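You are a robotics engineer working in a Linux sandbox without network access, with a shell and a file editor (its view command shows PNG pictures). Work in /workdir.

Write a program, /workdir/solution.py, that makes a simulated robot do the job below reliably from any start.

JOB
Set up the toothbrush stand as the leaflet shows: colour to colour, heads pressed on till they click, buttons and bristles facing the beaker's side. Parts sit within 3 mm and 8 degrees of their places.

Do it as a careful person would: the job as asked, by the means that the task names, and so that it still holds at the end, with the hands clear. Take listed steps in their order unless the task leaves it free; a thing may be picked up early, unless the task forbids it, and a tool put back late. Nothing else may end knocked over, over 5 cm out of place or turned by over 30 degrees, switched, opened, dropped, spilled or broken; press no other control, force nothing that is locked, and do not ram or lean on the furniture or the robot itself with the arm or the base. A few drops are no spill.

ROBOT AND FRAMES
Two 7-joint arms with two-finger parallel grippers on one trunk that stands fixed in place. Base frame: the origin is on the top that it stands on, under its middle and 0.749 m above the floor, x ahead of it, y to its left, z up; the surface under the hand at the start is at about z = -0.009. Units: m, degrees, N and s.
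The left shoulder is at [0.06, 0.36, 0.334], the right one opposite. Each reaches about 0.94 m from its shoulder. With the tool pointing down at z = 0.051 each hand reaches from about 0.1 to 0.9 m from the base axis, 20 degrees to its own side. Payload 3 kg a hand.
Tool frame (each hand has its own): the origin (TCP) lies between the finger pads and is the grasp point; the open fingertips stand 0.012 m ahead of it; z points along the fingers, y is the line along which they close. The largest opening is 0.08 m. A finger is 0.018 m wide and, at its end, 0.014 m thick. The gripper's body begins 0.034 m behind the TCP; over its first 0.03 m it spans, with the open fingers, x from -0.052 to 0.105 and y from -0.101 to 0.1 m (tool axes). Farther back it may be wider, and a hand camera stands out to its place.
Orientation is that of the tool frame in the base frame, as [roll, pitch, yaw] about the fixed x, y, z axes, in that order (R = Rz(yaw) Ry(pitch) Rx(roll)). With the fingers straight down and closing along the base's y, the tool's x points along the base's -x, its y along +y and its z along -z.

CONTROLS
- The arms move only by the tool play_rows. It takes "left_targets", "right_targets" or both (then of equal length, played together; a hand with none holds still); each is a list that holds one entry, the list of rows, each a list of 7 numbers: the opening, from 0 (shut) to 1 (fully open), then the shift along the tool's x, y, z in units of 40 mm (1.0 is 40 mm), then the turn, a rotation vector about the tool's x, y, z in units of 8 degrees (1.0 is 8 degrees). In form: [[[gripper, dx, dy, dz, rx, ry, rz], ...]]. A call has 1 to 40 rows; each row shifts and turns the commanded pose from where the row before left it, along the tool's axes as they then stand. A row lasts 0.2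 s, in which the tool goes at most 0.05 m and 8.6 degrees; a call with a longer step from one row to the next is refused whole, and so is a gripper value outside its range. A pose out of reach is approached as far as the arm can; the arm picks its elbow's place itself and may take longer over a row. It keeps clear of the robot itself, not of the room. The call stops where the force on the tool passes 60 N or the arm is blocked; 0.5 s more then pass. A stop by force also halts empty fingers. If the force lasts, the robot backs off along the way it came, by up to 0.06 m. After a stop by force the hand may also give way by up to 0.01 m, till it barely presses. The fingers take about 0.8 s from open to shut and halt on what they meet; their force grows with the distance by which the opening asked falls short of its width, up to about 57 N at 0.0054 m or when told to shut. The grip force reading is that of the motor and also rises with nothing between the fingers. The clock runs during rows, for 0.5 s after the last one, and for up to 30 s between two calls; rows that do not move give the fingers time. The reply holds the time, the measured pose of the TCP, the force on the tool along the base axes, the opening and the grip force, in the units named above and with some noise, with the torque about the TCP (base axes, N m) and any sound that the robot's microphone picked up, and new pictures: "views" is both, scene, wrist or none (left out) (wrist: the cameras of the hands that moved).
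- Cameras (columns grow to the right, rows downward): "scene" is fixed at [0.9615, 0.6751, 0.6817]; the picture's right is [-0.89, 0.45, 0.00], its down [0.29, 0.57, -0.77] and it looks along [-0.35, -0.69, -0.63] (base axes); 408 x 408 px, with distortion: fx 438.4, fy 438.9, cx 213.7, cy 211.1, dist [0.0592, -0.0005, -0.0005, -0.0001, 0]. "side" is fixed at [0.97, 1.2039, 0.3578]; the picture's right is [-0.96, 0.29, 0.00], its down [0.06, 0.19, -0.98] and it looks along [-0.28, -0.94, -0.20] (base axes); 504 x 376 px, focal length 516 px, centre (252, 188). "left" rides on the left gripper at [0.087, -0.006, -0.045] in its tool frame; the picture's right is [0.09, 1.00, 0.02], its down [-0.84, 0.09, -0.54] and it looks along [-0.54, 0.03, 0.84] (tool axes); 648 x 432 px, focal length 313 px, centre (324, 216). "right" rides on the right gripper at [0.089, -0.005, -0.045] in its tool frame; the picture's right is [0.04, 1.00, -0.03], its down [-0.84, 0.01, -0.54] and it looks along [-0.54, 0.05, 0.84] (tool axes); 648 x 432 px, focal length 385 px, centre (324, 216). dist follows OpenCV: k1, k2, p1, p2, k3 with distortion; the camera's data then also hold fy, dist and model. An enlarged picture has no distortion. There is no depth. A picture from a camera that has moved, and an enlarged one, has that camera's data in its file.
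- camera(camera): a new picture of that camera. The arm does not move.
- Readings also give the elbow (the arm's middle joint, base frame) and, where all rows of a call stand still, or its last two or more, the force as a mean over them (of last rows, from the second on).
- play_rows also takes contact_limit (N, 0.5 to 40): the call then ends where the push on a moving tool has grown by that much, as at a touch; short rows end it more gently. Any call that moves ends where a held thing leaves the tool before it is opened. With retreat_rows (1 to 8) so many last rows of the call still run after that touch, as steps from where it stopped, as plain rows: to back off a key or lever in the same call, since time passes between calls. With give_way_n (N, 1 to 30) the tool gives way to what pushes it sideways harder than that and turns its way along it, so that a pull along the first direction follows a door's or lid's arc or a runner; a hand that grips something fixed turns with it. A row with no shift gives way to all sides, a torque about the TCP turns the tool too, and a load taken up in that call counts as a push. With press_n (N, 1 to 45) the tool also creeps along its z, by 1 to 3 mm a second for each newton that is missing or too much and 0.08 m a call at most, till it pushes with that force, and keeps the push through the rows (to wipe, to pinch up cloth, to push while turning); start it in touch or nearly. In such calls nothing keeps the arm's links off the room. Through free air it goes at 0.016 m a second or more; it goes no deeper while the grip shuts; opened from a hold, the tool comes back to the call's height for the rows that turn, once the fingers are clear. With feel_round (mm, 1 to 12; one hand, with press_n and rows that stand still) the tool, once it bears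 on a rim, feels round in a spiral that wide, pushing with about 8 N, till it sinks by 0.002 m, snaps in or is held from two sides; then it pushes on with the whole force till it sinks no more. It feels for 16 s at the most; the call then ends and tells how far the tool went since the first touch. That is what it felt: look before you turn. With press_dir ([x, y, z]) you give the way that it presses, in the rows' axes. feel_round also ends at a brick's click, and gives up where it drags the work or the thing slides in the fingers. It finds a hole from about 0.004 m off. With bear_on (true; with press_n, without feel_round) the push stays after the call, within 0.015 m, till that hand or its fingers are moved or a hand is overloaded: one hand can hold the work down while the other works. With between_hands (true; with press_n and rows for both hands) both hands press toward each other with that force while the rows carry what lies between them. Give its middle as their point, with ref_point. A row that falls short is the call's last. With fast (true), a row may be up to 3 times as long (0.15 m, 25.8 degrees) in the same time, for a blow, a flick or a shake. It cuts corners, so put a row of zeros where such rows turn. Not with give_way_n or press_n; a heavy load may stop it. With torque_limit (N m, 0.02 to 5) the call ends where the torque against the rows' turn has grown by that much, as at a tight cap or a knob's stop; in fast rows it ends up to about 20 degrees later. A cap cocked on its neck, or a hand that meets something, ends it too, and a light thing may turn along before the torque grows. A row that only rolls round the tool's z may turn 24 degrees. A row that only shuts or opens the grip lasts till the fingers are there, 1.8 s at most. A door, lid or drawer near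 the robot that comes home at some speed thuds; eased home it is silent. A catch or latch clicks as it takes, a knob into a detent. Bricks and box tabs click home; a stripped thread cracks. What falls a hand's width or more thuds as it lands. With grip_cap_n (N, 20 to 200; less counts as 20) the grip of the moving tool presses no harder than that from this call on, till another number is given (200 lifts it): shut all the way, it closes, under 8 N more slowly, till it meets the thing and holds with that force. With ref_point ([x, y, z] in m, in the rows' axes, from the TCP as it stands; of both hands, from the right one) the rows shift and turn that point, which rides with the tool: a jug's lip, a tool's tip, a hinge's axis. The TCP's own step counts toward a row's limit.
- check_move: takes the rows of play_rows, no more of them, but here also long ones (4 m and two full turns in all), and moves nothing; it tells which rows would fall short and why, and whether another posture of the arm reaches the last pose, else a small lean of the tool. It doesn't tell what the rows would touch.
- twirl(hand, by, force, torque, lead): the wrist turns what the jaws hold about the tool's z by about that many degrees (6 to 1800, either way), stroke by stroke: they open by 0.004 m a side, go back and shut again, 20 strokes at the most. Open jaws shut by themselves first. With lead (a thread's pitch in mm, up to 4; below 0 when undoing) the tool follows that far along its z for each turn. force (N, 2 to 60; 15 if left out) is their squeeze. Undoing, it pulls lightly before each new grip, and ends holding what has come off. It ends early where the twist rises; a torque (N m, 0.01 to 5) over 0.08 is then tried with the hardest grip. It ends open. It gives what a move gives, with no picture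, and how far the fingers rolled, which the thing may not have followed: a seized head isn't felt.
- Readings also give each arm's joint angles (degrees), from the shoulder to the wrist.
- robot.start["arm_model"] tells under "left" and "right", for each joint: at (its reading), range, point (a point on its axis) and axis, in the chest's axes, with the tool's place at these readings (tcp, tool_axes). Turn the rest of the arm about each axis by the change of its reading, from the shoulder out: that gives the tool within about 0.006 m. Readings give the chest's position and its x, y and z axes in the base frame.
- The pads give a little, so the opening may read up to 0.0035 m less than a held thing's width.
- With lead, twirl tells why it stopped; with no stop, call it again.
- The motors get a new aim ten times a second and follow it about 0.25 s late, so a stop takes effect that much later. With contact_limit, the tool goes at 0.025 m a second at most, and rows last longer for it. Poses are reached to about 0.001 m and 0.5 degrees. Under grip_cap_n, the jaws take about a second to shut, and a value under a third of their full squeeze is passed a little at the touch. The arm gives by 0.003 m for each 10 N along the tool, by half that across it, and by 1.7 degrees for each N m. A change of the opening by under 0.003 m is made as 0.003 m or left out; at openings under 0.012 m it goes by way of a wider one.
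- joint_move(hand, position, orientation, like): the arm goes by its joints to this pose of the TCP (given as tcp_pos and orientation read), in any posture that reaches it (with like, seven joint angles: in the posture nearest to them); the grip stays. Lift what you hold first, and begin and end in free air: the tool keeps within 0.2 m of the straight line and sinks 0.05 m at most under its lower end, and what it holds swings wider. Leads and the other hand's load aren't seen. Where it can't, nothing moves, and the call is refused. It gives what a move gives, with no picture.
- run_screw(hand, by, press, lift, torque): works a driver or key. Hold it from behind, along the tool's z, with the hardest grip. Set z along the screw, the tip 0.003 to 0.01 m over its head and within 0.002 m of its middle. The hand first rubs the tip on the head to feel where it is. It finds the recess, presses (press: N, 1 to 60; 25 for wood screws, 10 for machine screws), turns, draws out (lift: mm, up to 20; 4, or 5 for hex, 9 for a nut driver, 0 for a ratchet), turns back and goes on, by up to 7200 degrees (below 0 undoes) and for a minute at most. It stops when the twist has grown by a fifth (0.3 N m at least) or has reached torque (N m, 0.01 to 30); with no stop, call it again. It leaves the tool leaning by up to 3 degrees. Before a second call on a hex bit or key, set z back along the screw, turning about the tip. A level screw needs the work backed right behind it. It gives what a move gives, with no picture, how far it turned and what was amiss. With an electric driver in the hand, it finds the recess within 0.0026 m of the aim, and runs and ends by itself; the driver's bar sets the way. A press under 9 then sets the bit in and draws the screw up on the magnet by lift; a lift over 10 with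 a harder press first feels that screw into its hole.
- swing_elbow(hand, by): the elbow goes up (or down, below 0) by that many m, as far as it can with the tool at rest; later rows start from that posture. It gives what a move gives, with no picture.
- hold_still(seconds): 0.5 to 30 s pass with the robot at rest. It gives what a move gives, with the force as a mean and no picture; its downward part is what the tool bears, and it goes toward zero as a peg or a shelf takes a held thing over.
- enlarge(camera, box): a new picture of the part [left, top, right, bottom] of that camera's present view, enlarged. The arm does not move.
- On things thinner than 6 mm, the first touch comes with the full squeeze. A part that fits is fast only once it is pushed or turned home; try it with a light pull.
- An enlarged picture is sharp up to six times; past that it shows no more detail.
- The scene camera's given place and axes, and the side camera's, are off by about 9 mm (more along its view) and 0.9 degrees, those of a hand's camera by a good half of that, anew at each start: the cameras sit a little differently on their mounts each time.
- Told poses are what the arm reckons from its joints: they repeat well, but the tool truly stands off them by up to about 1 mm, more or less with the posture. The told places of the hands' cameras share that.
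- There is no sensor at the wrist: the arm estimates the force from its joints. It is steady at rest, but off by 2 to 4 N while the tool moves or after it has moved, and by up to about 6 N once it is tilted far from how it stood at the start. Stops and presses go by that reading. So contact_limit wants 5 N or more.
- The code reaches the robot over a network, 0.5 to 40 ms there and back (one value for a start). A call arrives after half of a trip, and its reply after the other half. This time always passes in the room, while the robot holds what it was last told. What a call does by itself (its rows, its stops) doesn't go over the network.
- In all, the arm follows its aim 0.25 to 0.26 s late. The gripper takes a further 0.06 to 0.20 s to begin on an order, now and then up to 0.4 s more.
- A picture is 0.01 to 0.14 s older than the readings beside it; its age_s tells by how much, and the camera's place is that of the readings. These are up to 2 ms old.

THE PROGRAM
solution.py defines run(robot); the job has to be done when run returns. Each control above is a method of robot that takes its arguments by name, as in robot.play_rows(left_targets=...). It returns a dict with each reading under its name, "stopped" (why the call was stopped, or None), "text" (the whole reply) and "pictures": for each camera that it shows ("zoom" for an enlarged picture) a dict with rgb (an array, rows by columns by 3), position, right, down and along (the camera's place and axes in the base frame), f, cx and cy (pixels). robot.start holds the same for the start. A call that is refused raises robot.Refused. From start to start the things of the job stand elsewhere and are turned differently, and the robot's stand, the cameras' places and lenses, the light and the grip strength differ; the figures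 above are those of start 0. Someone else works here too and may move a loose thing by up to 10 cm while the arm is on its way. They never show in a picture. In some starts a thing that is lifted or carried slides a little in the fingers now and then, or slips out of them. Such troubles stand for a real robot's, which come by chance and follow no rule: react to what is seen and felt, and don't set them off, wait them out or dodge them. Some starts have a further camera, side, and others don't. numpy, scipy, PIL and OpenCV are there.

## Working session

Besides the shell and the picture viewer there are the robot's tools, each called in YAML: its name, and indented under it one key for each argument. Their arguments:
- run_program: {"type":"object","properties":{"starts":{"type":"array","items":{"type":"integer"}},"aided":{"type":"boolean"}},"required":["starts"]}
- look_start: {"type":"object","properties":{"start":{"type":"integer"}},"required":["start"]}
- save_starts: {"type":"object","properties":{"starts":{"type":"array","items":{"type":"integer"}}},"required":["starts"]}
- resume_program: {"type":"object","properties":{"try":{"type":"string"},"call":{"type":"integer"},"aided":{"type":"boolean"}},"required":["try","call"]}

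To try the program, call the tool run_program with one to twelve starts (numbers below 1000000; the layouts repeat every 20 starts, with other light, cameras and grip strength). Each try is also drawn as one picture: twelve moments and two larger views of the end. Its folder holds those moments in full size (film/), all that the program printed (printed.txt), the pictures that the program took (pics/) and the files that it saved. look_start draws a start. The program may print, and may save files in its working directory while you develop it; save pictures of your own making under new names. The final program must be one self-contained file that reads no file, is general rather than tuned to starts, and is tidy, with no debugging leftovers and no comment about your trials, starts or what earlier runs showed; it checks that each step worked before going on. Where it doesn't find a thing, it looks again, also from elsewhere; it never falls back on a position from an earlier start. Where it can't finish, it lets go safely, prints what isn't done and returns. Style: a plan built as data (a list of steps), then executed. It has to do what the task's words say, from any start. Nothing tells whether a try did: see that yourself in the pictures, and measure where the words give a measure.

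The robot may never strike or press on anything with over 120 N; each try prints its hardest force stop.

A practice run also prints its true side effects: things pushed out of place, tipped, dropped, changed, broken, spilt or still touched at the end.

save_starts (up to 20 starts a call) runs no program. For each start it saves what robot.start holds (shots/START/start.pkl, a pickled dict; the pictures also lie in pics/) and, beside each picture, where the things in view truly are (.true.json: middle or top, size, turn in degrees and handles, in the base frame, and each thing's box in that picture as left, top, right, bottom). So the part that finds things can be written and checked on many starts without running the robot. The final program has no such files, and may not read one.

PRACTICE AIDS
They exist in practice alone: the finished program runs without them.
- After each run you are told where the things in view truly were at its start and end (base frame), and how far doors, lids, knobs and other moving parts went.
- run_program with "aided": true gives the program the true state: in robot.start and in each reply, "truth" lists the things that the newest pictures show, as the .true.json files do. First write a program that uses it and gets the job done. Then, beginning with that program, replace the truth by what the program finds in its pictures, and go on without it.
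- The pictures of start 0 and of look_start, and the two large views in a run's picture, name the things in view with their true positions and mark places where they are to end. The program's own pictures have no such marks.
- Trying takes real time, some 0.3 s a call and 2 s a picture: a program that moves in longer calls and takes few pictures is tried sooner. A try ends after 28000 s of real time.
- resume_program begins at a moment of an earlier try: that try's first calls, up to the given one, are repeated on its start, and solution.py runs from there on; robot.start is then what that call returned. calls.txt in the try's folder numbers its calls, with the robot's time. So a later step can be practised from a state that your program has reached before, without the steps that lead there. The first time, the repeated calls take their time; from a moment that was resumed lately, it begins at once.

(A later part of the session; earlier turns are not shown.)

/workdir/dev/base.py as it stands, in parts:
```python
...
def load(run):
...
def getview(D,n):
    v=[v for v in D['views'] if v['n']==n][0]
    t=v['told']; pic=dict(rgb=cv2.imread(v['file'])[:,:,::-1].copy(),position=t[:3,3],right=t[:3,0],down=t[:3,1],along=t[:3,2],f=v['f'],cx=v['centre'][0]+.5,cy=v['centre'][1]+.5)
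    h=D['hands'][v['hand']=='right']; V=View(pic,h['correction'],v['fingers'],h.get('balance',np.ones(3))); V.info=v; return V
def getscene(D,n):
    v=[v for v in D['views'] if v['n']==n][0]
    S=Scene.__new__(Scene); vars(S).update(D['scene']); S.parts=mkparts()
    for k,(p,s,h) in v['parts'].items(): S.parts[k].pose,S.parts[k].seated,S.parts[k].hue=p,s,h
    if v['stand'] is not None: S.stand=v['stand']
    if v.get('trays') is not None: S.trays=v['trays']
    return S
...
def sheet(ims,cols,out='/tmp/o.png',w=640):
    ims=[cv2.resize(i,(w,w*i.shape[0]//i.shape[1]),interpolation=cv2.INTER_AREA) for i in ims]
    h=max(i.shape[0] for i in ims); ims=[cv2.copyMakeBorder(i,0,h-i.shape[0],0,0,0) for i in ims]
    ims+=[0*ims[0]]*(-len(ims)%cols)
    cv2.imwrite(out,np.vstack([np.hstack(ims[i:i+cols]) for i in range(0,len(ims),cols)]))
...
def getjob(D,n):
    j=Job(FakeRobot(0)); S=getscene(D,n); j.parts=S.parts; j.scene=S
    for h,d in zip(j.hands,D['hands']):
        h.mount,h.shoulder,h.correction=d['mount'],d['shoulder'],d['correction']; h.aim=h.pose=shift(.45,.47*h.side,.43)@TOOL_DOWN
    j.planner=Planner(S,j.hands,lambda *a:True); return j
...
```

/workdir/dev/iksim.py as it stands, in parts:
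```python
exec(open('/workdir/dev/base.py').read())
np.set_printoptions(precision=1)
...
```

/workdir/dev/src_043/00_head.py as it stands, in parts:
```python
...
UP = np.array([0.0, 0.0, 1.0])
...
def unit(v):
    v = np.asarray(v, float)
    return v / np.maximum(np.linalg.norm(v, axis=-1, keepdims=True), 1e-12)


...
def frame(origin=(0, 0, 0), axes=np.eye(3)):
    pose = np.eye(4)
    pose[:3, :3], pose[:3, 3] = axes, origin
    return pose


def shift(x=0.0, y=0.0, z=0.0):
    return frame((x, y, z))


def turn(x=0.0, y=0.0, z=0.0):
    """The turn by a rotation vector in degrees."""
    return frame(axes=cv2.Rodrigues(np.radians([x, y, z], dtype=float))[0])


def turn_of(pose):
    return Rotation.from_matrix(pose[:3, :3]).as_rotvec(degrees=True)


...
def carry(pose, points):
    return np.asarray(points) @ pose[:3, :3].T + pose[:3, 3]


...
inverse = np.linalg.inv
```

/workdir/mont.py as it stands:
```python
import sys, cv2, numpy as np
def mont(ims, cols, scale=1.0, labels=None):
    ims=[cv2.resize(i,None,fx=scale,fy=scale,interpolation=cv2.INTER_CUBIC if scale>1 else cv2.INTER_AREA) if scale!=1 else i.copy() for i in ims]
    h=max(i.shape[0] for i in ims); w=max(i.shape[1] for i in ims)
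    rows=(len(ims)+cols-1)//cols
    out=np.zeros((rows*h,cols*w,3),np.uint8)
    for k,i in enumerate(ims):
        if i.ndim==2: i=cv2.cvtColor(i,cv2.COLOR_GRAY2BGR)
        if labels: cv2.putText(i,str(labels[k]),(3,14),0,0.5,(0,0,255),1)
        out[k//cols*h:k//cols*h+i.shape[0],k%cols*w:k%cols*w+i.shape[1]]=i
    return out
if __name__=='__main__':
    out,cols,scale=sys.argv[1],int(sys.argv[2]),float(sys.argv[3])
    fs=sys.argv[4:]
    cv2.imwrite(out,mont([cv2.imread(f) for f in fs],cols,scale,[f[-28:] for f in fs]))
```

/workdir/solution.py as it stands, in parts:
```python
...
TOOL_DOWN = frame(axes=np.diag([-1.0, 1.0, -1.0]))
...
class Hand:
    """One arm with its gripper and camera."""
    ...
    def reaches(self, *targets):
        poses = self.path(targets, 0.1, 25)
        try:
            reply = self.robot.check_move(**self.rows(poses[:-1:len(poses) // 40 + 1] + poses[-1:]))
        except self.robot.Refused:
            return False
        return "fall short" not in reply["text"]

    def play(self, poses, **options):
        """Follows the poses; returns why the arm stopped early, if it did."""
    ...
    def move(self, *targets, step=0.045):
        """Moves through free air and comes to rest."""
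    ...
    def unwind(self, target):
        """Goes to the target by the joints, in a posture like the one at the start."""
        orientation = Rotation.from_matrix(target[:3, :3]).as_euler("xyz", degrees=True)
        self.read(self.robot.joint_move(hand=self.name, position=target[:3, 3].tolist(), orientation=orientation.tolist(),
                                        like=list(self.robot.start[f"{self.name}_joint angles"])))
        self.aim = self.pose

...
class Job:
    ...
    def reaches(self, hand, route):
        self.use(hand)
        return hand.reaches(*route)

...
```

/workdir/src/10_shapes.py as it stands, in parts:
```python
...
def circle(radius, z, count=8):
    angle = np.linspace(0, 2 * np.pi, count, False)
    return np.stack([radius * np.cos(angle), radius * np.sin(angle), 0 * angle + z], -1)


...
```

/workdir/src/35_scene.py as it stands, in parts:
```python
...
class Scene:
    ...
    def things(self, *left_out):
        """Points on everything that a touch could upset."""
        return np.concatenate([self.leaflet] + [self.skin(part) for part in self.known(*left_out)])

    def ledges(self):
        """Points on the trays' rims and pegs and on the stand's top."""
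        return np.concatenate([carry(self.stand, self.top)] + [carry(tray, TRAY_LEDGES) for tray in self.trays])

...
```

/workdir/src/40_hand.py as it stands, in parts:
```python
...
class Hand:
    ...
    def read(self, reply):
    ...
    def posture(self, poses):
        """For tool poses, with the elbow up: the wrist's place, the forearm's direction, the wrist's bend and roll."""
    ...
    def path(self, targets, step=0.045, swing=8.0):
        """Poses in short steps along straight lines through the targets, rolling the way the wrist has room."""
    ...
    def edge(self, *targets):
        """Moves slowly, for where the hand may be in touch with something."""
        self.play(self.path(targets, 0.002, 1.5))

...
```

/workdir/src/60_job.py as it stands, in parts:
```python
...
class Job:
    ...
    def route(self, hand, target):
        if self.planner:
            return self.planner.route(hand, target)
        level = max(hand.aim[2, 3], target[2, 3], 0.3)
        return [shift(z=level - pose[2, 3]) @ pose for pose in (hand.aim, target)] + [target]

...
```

View /tmp/o.png

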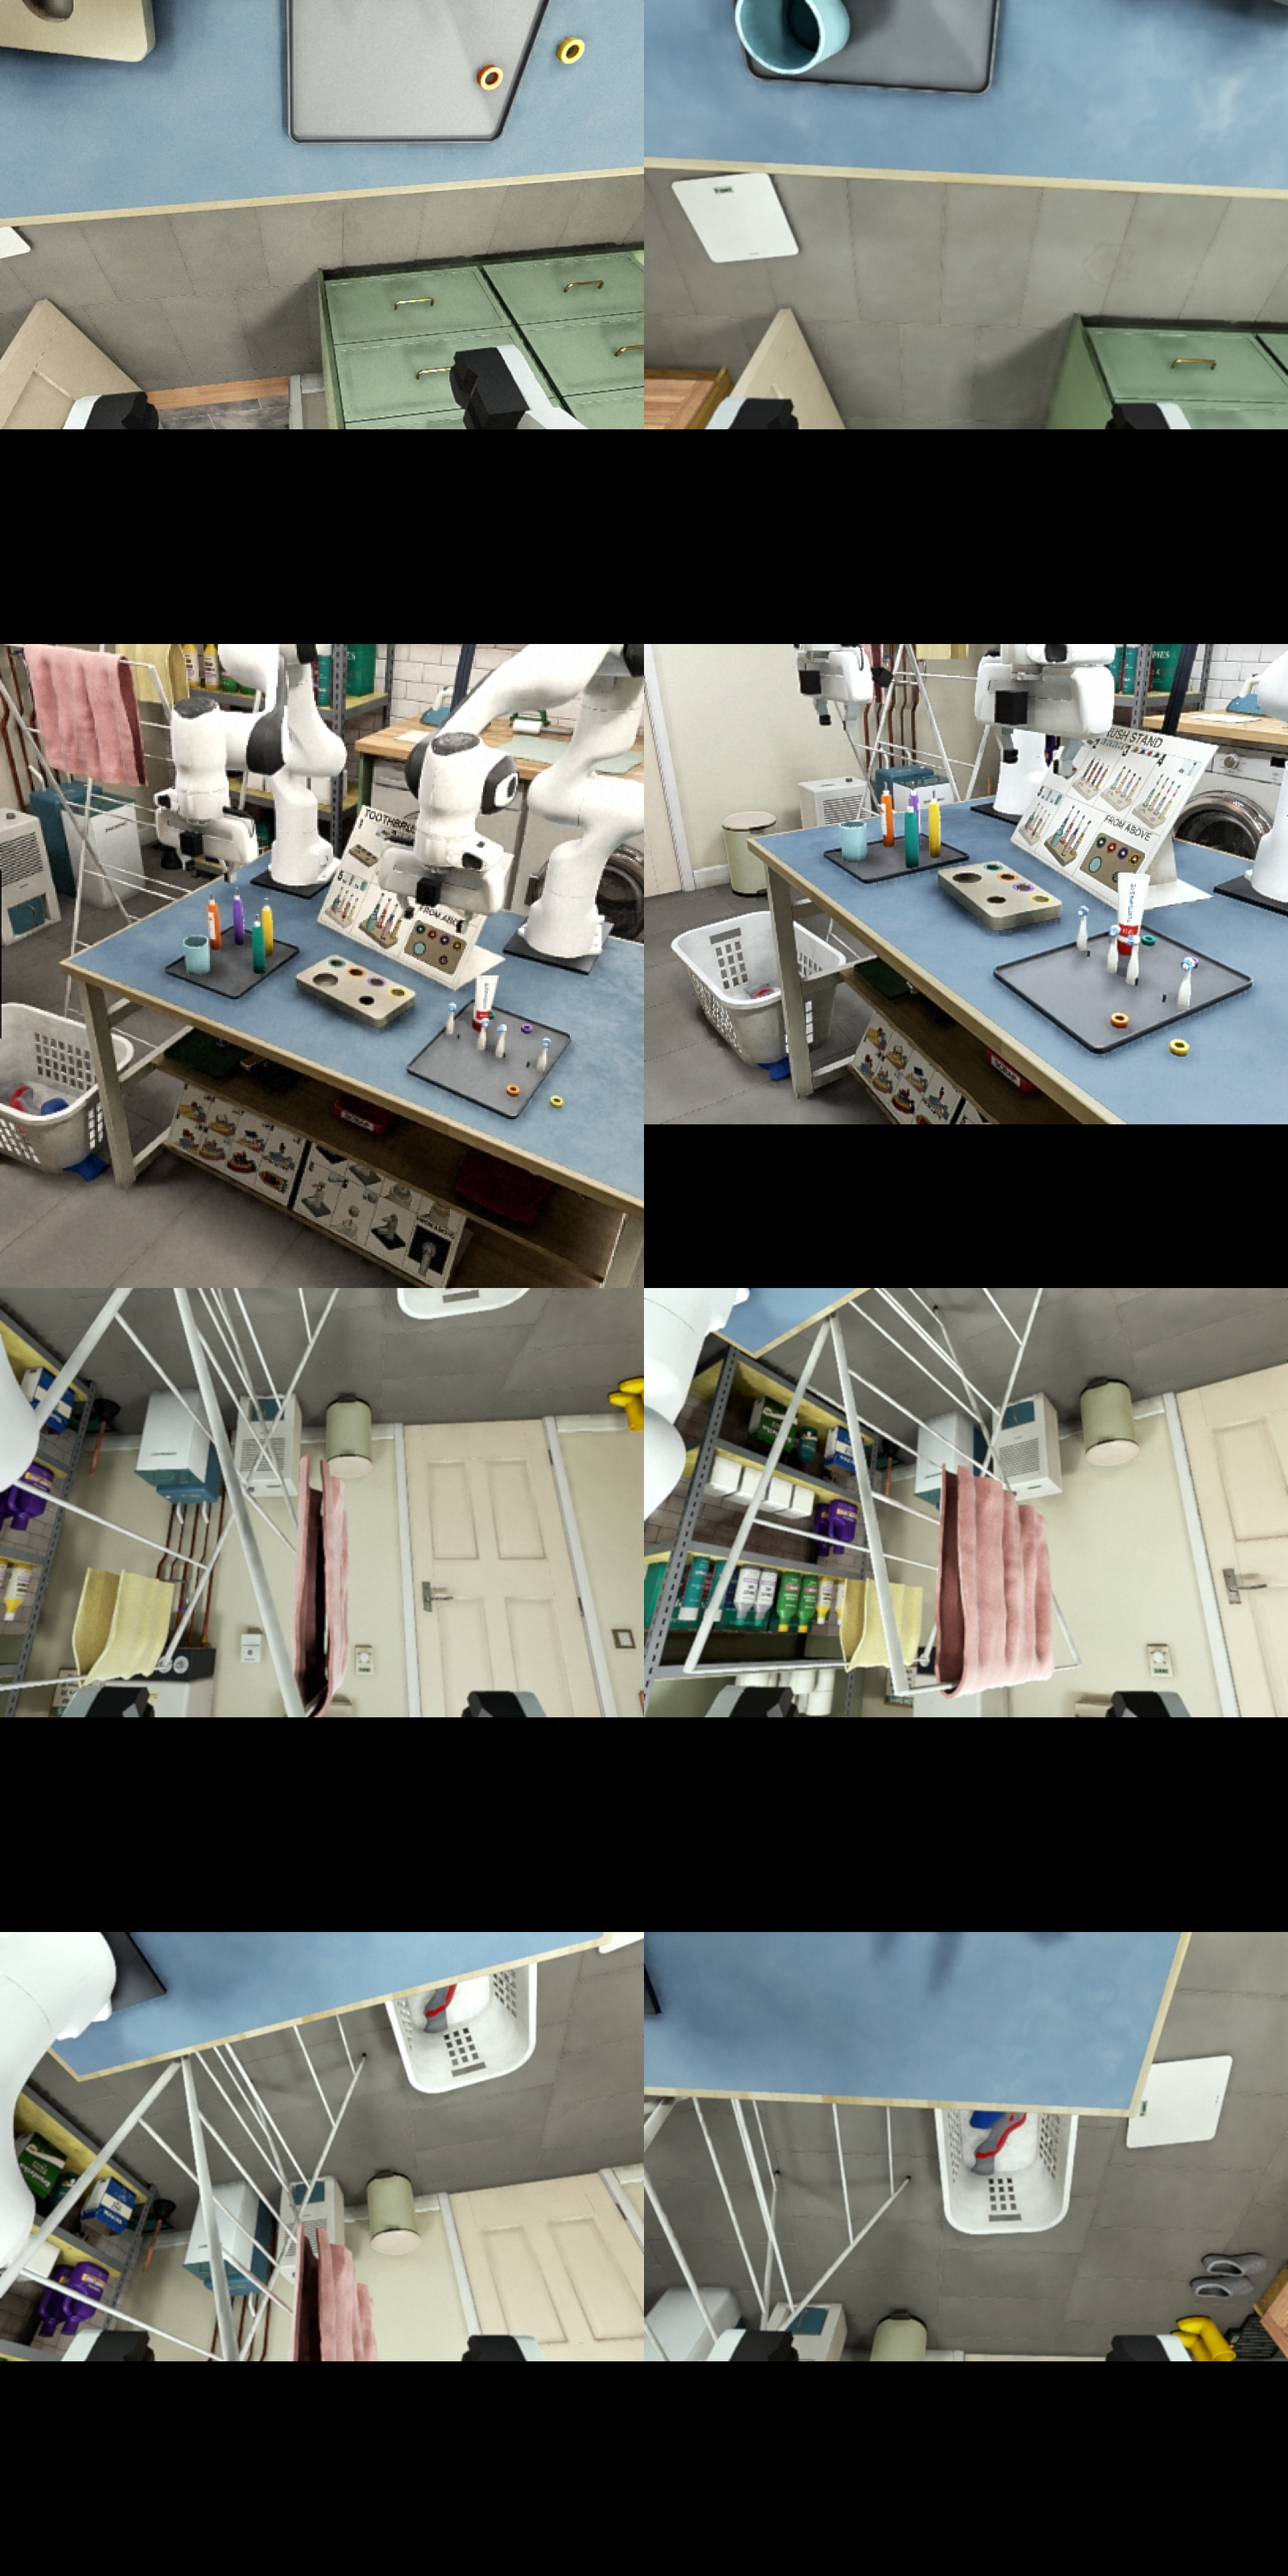

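```bash
cd /workdir && cat > /tmp/a.py <<'E'
exec(open('dev/base.py').read())
np.set_printoptions(precision=3)
def ray(n,u,v):
    c=json.load(open(f'runs/060_start17/pics/{n}_right.json')); k=648/644
    return np.array(c['position']),unit(np.array(c['along'])+np.array(c['right'])*(u*k-c['cx'])/c['f']+np.array(c['down'])*(v*k-c['cy'])/c['f'])
def tri(*rs):
    A=sum(np.eye(3)-np.outer(d,d) for o,d in rs); b=sum((np.eye(3)-np.outer(d,d))@o for o,d in rs); return np.linalg.solve(A,b)
def on(r,z): return r[0]+r[1]*(z-r[0][2])/r[1][2]
top=tri(ray('006',303,426),ray('010',256,405)); print('top front',top,'top back',on(ray('010',46,384),top[2]))
print('cross',tri(ray('010',190,30),ray('015',187,128)))
print('table',on(ray('015',80,148),-.01),on(ray('015',603,8),-.01),on(ray('019',493,184),-.01))
by={}
for f in sorted(glob.glob('runs/*/data.pkl')):
    run=f.split('/')[1]
    if int(run[:3])<20: continue
    D=pickle.load(open(f,'rb'))
    if D['scene'] and D['scene'].get('edge') is not None and len(D['views'])>40: by[int(run.split('start')[1])%20]=run
ims=[]
for k in sorted(by):
    D=pickle.load(open(f'runs/{by[k]}/data.pkl','rb')); n=[v['n'] for v in D['views'] if v['load']][0]; S=getscene(D,n)
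    im=np.full((300,480,3),255,np.uint8); px=lambda p:(int(240-p[1]*250),int(250-p[0]*250))
    for y in (-.6,.6): cv2.line(im,px((-.2,y)),px((1,y)),(0,200,0))
    for pts,c in((S.things(),(0,0,255)),(S.ledges(),(0,0,0))):
        for p in pts[::3]: cv2.circle(im,px(p),0,c,-1)
    for y in(-.36,.36): cv2.circle(im,px((.06,y)),18,(255,0,0))
    cv2.polylines(im,[np.array([px(p) for p in S.edge[:,0]])],True,(60,60,60)); cv2.putText(im,f'{k} {by[k]}',(5,15),0,.5,(0,0,0)); cv2.rectangle(im,(0,0),(479,299),0); ims.append(im)
sheet(ims,4,w=480)
E
python3 /tmp/a.py
```

```text
top front [ 0.305 -0.579  0.529] top back [-0.084 -0.558  0.529]
cross [ 0.099 -0.579 -0.049]
table [-0.067 -0.535 -0.01 ] [ 0.707 -0.557 -0.01 ] [ 0.717 -0.559 -0.01 ]
```

View /tmp/o.png

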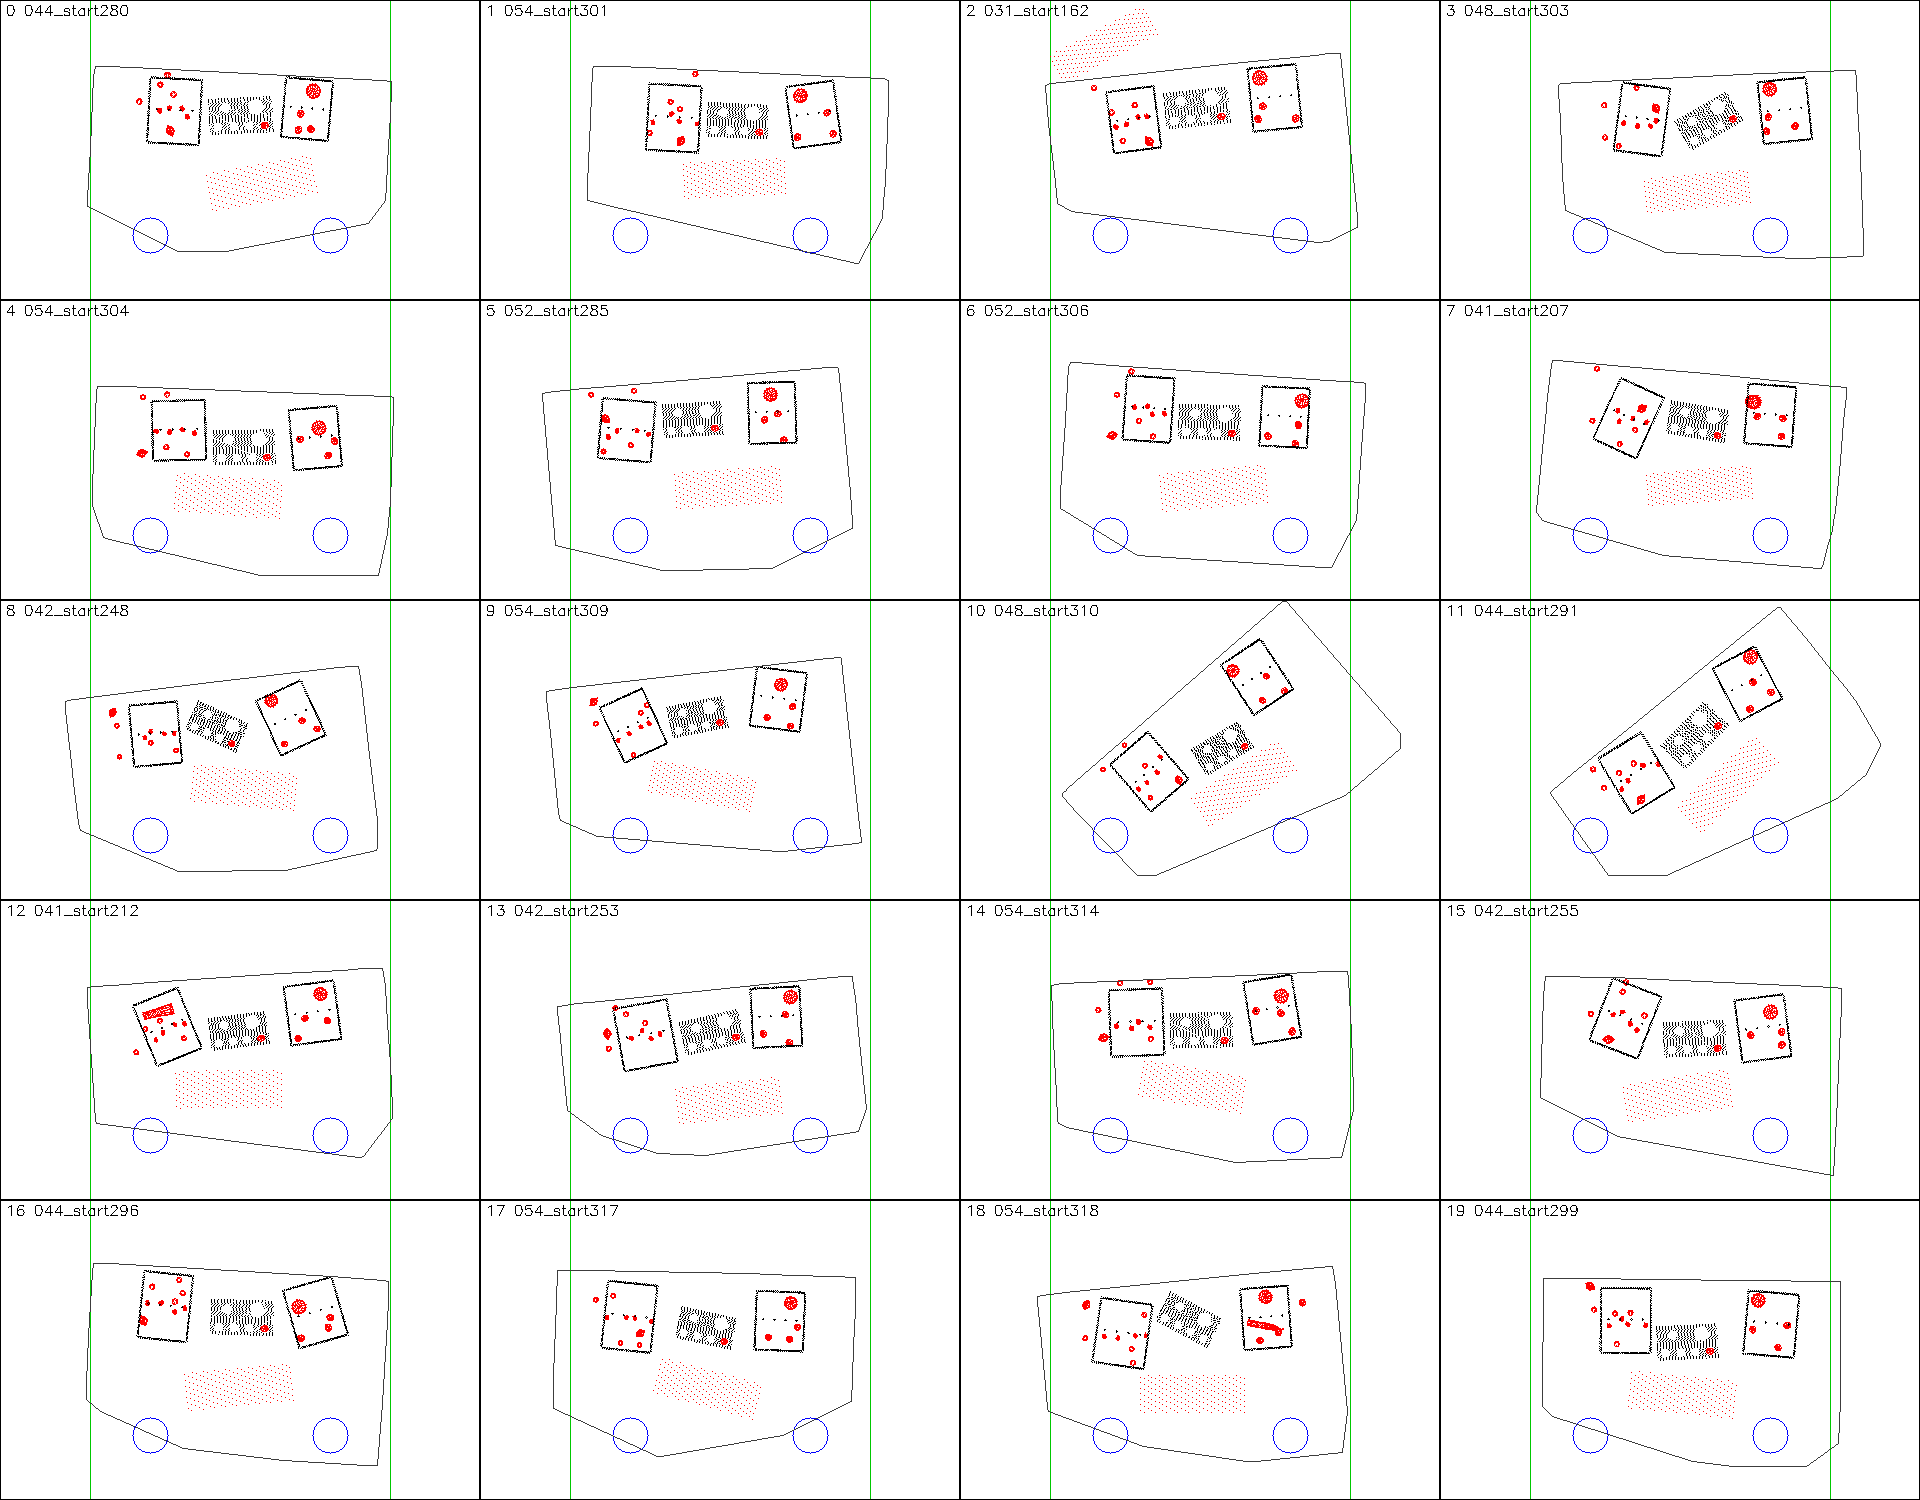

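```bash
cd /workdir
cat > dev/drift.py <<'E'
exec(open('/workdir/dev/base.py').read())
np.set_printoptions(precision=1)
K=pickle.load(open('runs/059_start0/ik.pkl','rb'))
def chain(m,q):
    T=shift(*K['chest']); P=[];A=[]
    for at,p,ax,a in zip(m['at'],m['point'],m['axis'],q):
        P.append(carry(T,p)); A.append(T[:3,:3]@ax); T=T@shift(*p)@turn(*np.array(ax)*(a-at))@shift(*-np.array(p))
    return np.array(P),np.array(A),T@frame(m['tcp'],np.transpose(m['tool_axes']))
def stepq(m,q,pose,n=2,lock=None):
    lo,hi=np.transpose(m['range'])
    for _ in range(n):
        P,A,T=chain(m,q); J=np.c_[np.cross(A,T[:3,3]-P),A].T
        if lock is not None: J[:,lock]=0
        e=np.r_[pose[:3,3]-T[:3,3],np.radians(turn_of(pose@inverse(T)))]
        q=q+np.degrees(J.T@np.linalg.solve(J@J.T+1e-5*np.eye(6),e))
    return q
def aside(m,q):
    P=chain(m,q)[0]; return (P[3]-P[0])@unit(np.cross(UP,P[4]-P[0]))
if __name__=='__main__':
  for run in sys.argv[1:]:
    D=load(run); res={}
    j=getjob(D,D['n0']+12); paths={'left':[],'right':[]}; last={}
    for v in D['views']:
        h=j.hands[v['hand']=='right']
        if v['hand'] in last and np.abs(v['pose']-last[v['hand']]).max()>.1:
            h.aim=last[v['hand']]; h.joints=np.r_[np.zeros(6),h.posture(h.aim)[3]]
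            paths[v['hand']].append((h.path(j.planner.route(h,v['pose'])),v['load']))
        last[v['hand']]=v['pose']
    for rule in ('none','empty','empty30'):
        worst=[];j7=[]
        for name,ps in paths.items():
            m=K['model'][name]; q=np.array(m['at'],float); h=j.hands[name=='right']; h.aim=chain(m,q)[2]; h.joints=q
            for p in h.path([ps[0][0][0]]): q=stepq(m,q,p)
            for poses,ld in ps:
                if not ld and abs(q[2])>{'none':100,'empty':15,'empty30':30}[rule]:
                    for a in np.linspace(q[2],0,25): q[2]=a; q=stepq(m,q,poses[0],2,2)
                w=0
                for p in poses: q=stepq(m,q,p); w=max(w,abs(aside(m,q))); j7.append(abs(q[6]+45))
                worst.append(w*100)
        print(run,rule,np.percentile(worst,[50,80,95,100]),round(max(j7)))
E
OMP_NUM_THREADS=1 python3 dev/drift.py 052_start317 044_start296 042_start248 048_start310 044_start280 054_start318
```

```text
052_start317 none [ 4.  12.  15.8 19.2] 137
052_start317 empty [1.7 3.  5.8 9.1] 137
052_start317 empty30 [ 2.8  4.2  6.6 12.3] 137
044_start296 none [ 7.2 15.7 21.2 27.2] 142
044_start296 empty [1.3 2.6 6.  9.3] 133
044_start296 empty30 [1.9 4.1 6.6 8. ] 133
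042_start248 none [ 3.8 10.7 17.8 20.2] 141
042_start248 empty [ 1.   3.   4.5 15.5] 136
042_start248 empty30 [ 2.   3.4  6.1 20.2] 134
048_start310 none [ 4.1 10.9 19.4 28.9] 146
048_start310 empty [ 1.4  2.5  4.4 28.5] 148
048_start310 empty30 [ 1.9  3.1  8.2 28.5] 148
044_start280 none [ 9.2 17.2 21.9 23.1] 4987
044_start280 empty [1.3 2.6 4.4 8.1] 136
044_start280 empty30 [2.  3.7 5.  6.8] 136
054_start318 none [ 4.7 12.4 18.3 22.2] 142
054_start318 empty [ 1.1  2.8  7.1 14.1] 133
054_start318 empty30 [ 1.8  4.2  6.4 19.1] 135
```

```bash
cd /workdir && cat > dev/x_ik.py <<'E'


def run(robot):
    import pickle
    np.set_printoptions(precision=1,suppress=True,linewidth=170)
    L,R=Hand(robot,'left'),Hand(robot,'right')
    m=robot.start['arm_model']['left']
    def chain(q):
        T=shift(*robot.start['chest position']); P=[];A=[]
        for at,p,ax,a in zip(m['at'],m['point'],m['axis'],q):
            P.append(carry(T,p)); A.append(T[:3,:3]@ax); T=T@shift(*p)@turn(*np.array(ax)*(a-at))@shift(*-np.array(p))
        return np.array(P),np.array(A),T@frame(m['tcp'],np.transpose(m['tool_axes']))
    def stepq(q,pose,n=2,lock=None):
        for _ in range(n):
            P,A,T=chain(q); J=np.c_[np.cross(A,T[:3,3]-P),A].T
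            if lock is not None: J[:,lock]=0
            e=np.r_[pose[:3,3]-T[:3,3],np.radians(turn_of(pose@inverse(T)))]
            q=q+np.degrees(J.T@np.linalg.solve(J@J.T+1e-5*np.eye(6),e))
        return q
    def aside(q): P=chain(q)[0]; return (P[3]-P[0])@unit(np.cross(UP,P[4]-P[0]))
    def say(h,tag): print(tag,h.joints,'%.1f'%(aside(h.joints)*100),(h.pose-h.aim)[:3,3]*1e3,h.reply['clock'],h.reply['stopped'] or '',*[l for l in h.reply['text'].split('\n') if not l.startswith(('left','right','chest','clock','stops'))])
    R.move(shift(.45,-.4,.43)@TOOL_DOWN)
    h=L; h.move(shift(.45,.36,.43)@TOOL_DOWN)
    def jm(like):
        o=Rotation.from_matrix(h.aim[:3,:3]).as_euler('xyz',degrees=True)
        try: h.read(robot.joint_move(hand=h.name,position=h.aim[:3,3].tolist(),orientation=o.tolist(),like=list(map(float,like))))
        except robot.Refused as e: print('refused',e)
    def with3(a3):
        q=h.joints.copy(); pose=chain(q)[2]
        for a in np.linspace(q[2],a3,30): q[2]=a; q=stepq(q,pose,2,2)
        return q
    for x,y,z,yaw,a3 in ((.5,.3,.3,0,60),(.62,.2,.25,100,30),(.7,.0,.3,-100,15),(.42,.4,.3,0,-20)):
        h.move(shift(x,y,z)@turn(z=yaw)@TOOL_DOWN); say(h,'go')
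        q=with3(a3); print('   want',q); jm(q); say(h,' off')
        h.read(robot.swing_elbow(hand=h.name,by=.2)); say(h,' swing')
        jm(q); jm(robot.start['left_joint angles']); say(h,' like start')
        jm(q); g=h.joints.copy(); g[0]+=g[2]; g[2]=0; jm(g); say(h,' like folded')
    raise SystemExit('probe')
E
cat src/*.py dev/x_ik.py > solution.py; echo 'def note(*a): pass' >> solution.py
```

```text
(no output)
```

run_program:
  starts: [0]
  aided: true

```text
start 0: the program crashed; ended at 48 s after 30 calls; force stops 0; side effects: none; picture: runs/061_start0/film.png
truly, at the start (base frame, m): toothbrush stand middle [0.537, -0.004, 0.006], turned 92.0 degrees; toothbrush handle middle [0.537, -0.341, 0.074], turned -21.0 degrees; marker ring middle [0.622, 0.266, 0.0], turned 173.0 degrees; toothbrush handle middle [0.545, -0.243, 0.074], turned -22.0 degrees; marker ring middle [0.701, 0.29, -0.004], turned -178.0 degrees; toothbrush handle middle [0.48, -0.233, 0.074], turned 146.0 degrees; marker ring middle [0.661, 0.319, 0.0], turned -179.0 degrees; toothbrush handle middle [0.482, -0.283, 0.074], turned -124.0 degrees; marker ring middle [0.594, 0.403, -0.004], turned -95.0 degrees; rinsing beaker middle [0.635, -0.293, 0.035], turned 137.0 degrees; travel toothpaste middle [0.477, 0.279, 0.062], turned 25.0 degrees; brush head middle [0.533, 0.21, 0.033], turned 98.0 degrees; brush head middle [0.565, 0.231, 0.033], turned 114.0 degrees; brush head middle [0.567, 0.283, 0.033], turned 62.0 degrees; brush head middle [0.557, 0.321, 0.033], turned 101.0 degrees; brush head tray middle [0.555, 0.262, -0.001], turned 87.0 degrees
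truly, at the end (base frame, m): toothbrush stand middle [0.537, -0.004, 0.006], turned 92.0 degrees; toothbrush handle middle [0.537, -0.341, 0.074], turned -21.0 degrees; marker ring middle [0.622, 0.266, 0.0], turned 173.0 degrees; toothbrush handle middle [0.545, -0.243, 0.074], turned -22.0 degrees; marker ring middle [0.701, 0.29, -0.004], turned -178.0 degrees; toothbrush handle middle [0.48, -0.233, 0.074], turned 146.0 degrees; marker ring middle [0.661, 0.319, 0.0], turned -179.0 degrees; toothbrush handle middle [0.482, -0.283, 0.074], turned -124.0 degrees; marker ring middle [0.594, 0.403, -0.004], turned -95.0 degrees; rinsing beaker middle [0.635, -0.293, 0.035], turned 137.0 degrees; travel toothpaste middle [0.477, 0.279, 0.062], turned 25.0 degrees; brush head middle [0.533, 0.21, 0.033], turned 98.0 degrees; brush head middle [0.565, 0.231, 0.033], turned 114.0 degrees; brush head middle [0.567, 0.283, 0.033], turned 62.0 degrees; brush head middle [0.557, 0.321, 0.033], turned 101.0 degrees; brush head tray middle [0.555, 0.262, -0.001], turned 87.0 degrees
go [  3.6 -15.7   4.1 140.9   1.3  54.8   6.7] -0.6 [-0.5  0.  -0.4] 5.6 
   want [-56.4 -32.1  60.  139.2  31.4  62.1 -16.6]
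 off [-55.5 -31.3  59.2 139.2  30.4  61.7 -16. ] -14.5 [ 0.1 -0.2  0.2] 8.0 
 swing [-34.8 -20.8  40.9 140.4  16.1  56.5  -4.8] -7.6 [-0.1 -0.2  0.1] 9.2 
 like start [  3.2 -15.7   4.4 140.9   1.8  54.9   6.4] -0.7 [-0.5  0.3 -0.4] 12.9 
 like folded [-12.8 -16.6  20.  140.7   6.8  55.1   2.3] -3.2 [0.2 0.  0. ] 17.3 
go [  0.   11.3  16.6 117.1  -4.1  52.  118.7] 1.5 [-0.2 -0.1  0.4] 20.8 
   want [-12.8  12.5  30.  117.   -7.9  52.3 121.3]
 off [  0.   11.3  16.6 117.2  -4.1  52.  118.7] 1.5 [-0.2 -0.1  0.4] 21.6 
 swing [  0.   11.3  16.6 117.2  -4.1  52.  118.7] 1.5 [-0.2 -0.1  0.4] 22.4 
refused it found no way there; nothing moved
 like start [  0.   11.3  16.6 117.2  -4.1  52.  118.7] 1.5 [-0.2 -0.1  0.4] 23.1 
 like folded [ 12.8  10.9   3.3 117.2  -0.7  51.9 116.3] 0.3 [0.1 0.2 0.2] 25.1 
go [  9.8  39.9  29.4  69.7 -18.9  75.  -61.7] 4.2 [-0.1  0.1 -0.3] 31.0 
   want [ 19.1  37.4  15.   70.1  -9.3  73.6 -66.1]
 off [ 18.8  37.5  15.5  69.9  -9.6  73.7 -66. ] 2.2 [-0.1 -0.3  0.4] 32.1 
 swing [ 18.8  37.5  15.6  70.   -9.7  73.7 -65.9] 2.2 [-0.1 -0.2  0.1] 32.9 
 like start [  5.6  42.   36.6  68.9 -24.2  76.6 -59.4] 5.3 [0.4 0.4 0.1] 35.0 
 like folded [ 27.   36.6   3.4  70.2  -1.8  73.2 -69.7] 0.5 [-0.   0.  -0.2] 37.4 
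go [  5.6 -31.6 -11.8 154.   -7.1  57.4  -0.8] 4.0 [-0.1  0.5 -0.4] 40.9 
   want [ 14.1 -32.8 -20.  153.8 -12.4  58.2   3.5]
 off [ 14.3 -32.9 -20.2 153.7 -12.6  58.3   3.6] 6.9 [-0.2  0.2  0.1] 41.9 
 swing [  2.8 -31.3  -9.  154.   -5.4  57.4  -2.3] 3.0 [-0.1  0.2  0. ] 43.0 
 like start [ -4.6 -31.   -1.8 154.   -0.9  57.1  -5.9] 0.6 [-0.2 -0.  -0.3] 45.3 
 like folded [ -1.  -31.1  -5.3 154.   -3.1  57.2  -4.2] 1.8 [-0.1  0.1 -0.3] 47.8 
probe
```

```bash
cd /workdir
cat > dev/x_ik.py <<'E'


def run(robot):
    L,R=Hand(robot,'left'),Hand(robot,'right')
    R.move(shift(.45,-.4,.43)@TOOL_DOWN)
    h=L; h.move(shift(.5,.3,.45)@TOOL_DOWN)
    for pitch in (-100,-130):
        p=shift(.62,.0,.55)@turn(z=-120)@turn(y=pitch)@TOOL_DOWN
        try: h.unwind(p)
        except robot.Refused as e: print(e); continue
        robot.camera(camera='left')
        for a in (-90,90):
            if h.reaches(p@turn(z=a)): h.play([p@turn(z=t) for t in np.linspace(0,a,13)]); robot.camera(camera='left'); h.play([p@turn(z=t) for t in np.linspace(a,0,13)])
    raise SystemExit('probe')
E
cat src/*.py dev/x_ik.py > solution.py; echo 'def note(*a): pass' >> solution.py
python3 - <<'E'
exec(open('/workdir/dev/base.py').read())
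# fixed-camera pictures that show most of the space above the table's back
c=[]
for f in glob.glob('/workdir/runs/*/pics/000_s*.json')+glob.glob('/workdir/shots/*/pics/000_s*e.json'):
    if 'true' in f: continue
    d=json.load(open(f)); best=0
    for z in np.arange(.3,1.3,.05):
        p=np.array([0.1,0,z])-d['position']; v=d['cy']+d['f']*(p@d['down'])/(p@d['along']); u=d['cx']+d['f']*(p@d['right'])/(p@d['along'])
        if v>0 and 0<u<2*d['cx']: best=z
    c.append((best,f))
c.sort(reverse=True); print(c[:6]); sheet([cv2.imread(f[:-4]+'png') for _,f in c[:3]],3,w=600)
E
```

```text
[(np.float64(1.2499999999999998), '/workdir/runs/015_start115/pics/000_scene.json'), (np.float64(0.8999999999999999), '/workdir/runs/015_start116/pics/000_scene.json'), (np.float64(0.7999999999999998), '/workdir/runs/015_start110/pics/000_side.json'), (np.float64(0.7499999999999999), '/workdir/runs/030_start152/pics/000_side.json'), (np.float64(0.7), '/workdir/shots/3/pics/000_side.json'), (np.float64(0.7), '/workdir/runs/016_start131/pics/000_scene.json')]
```

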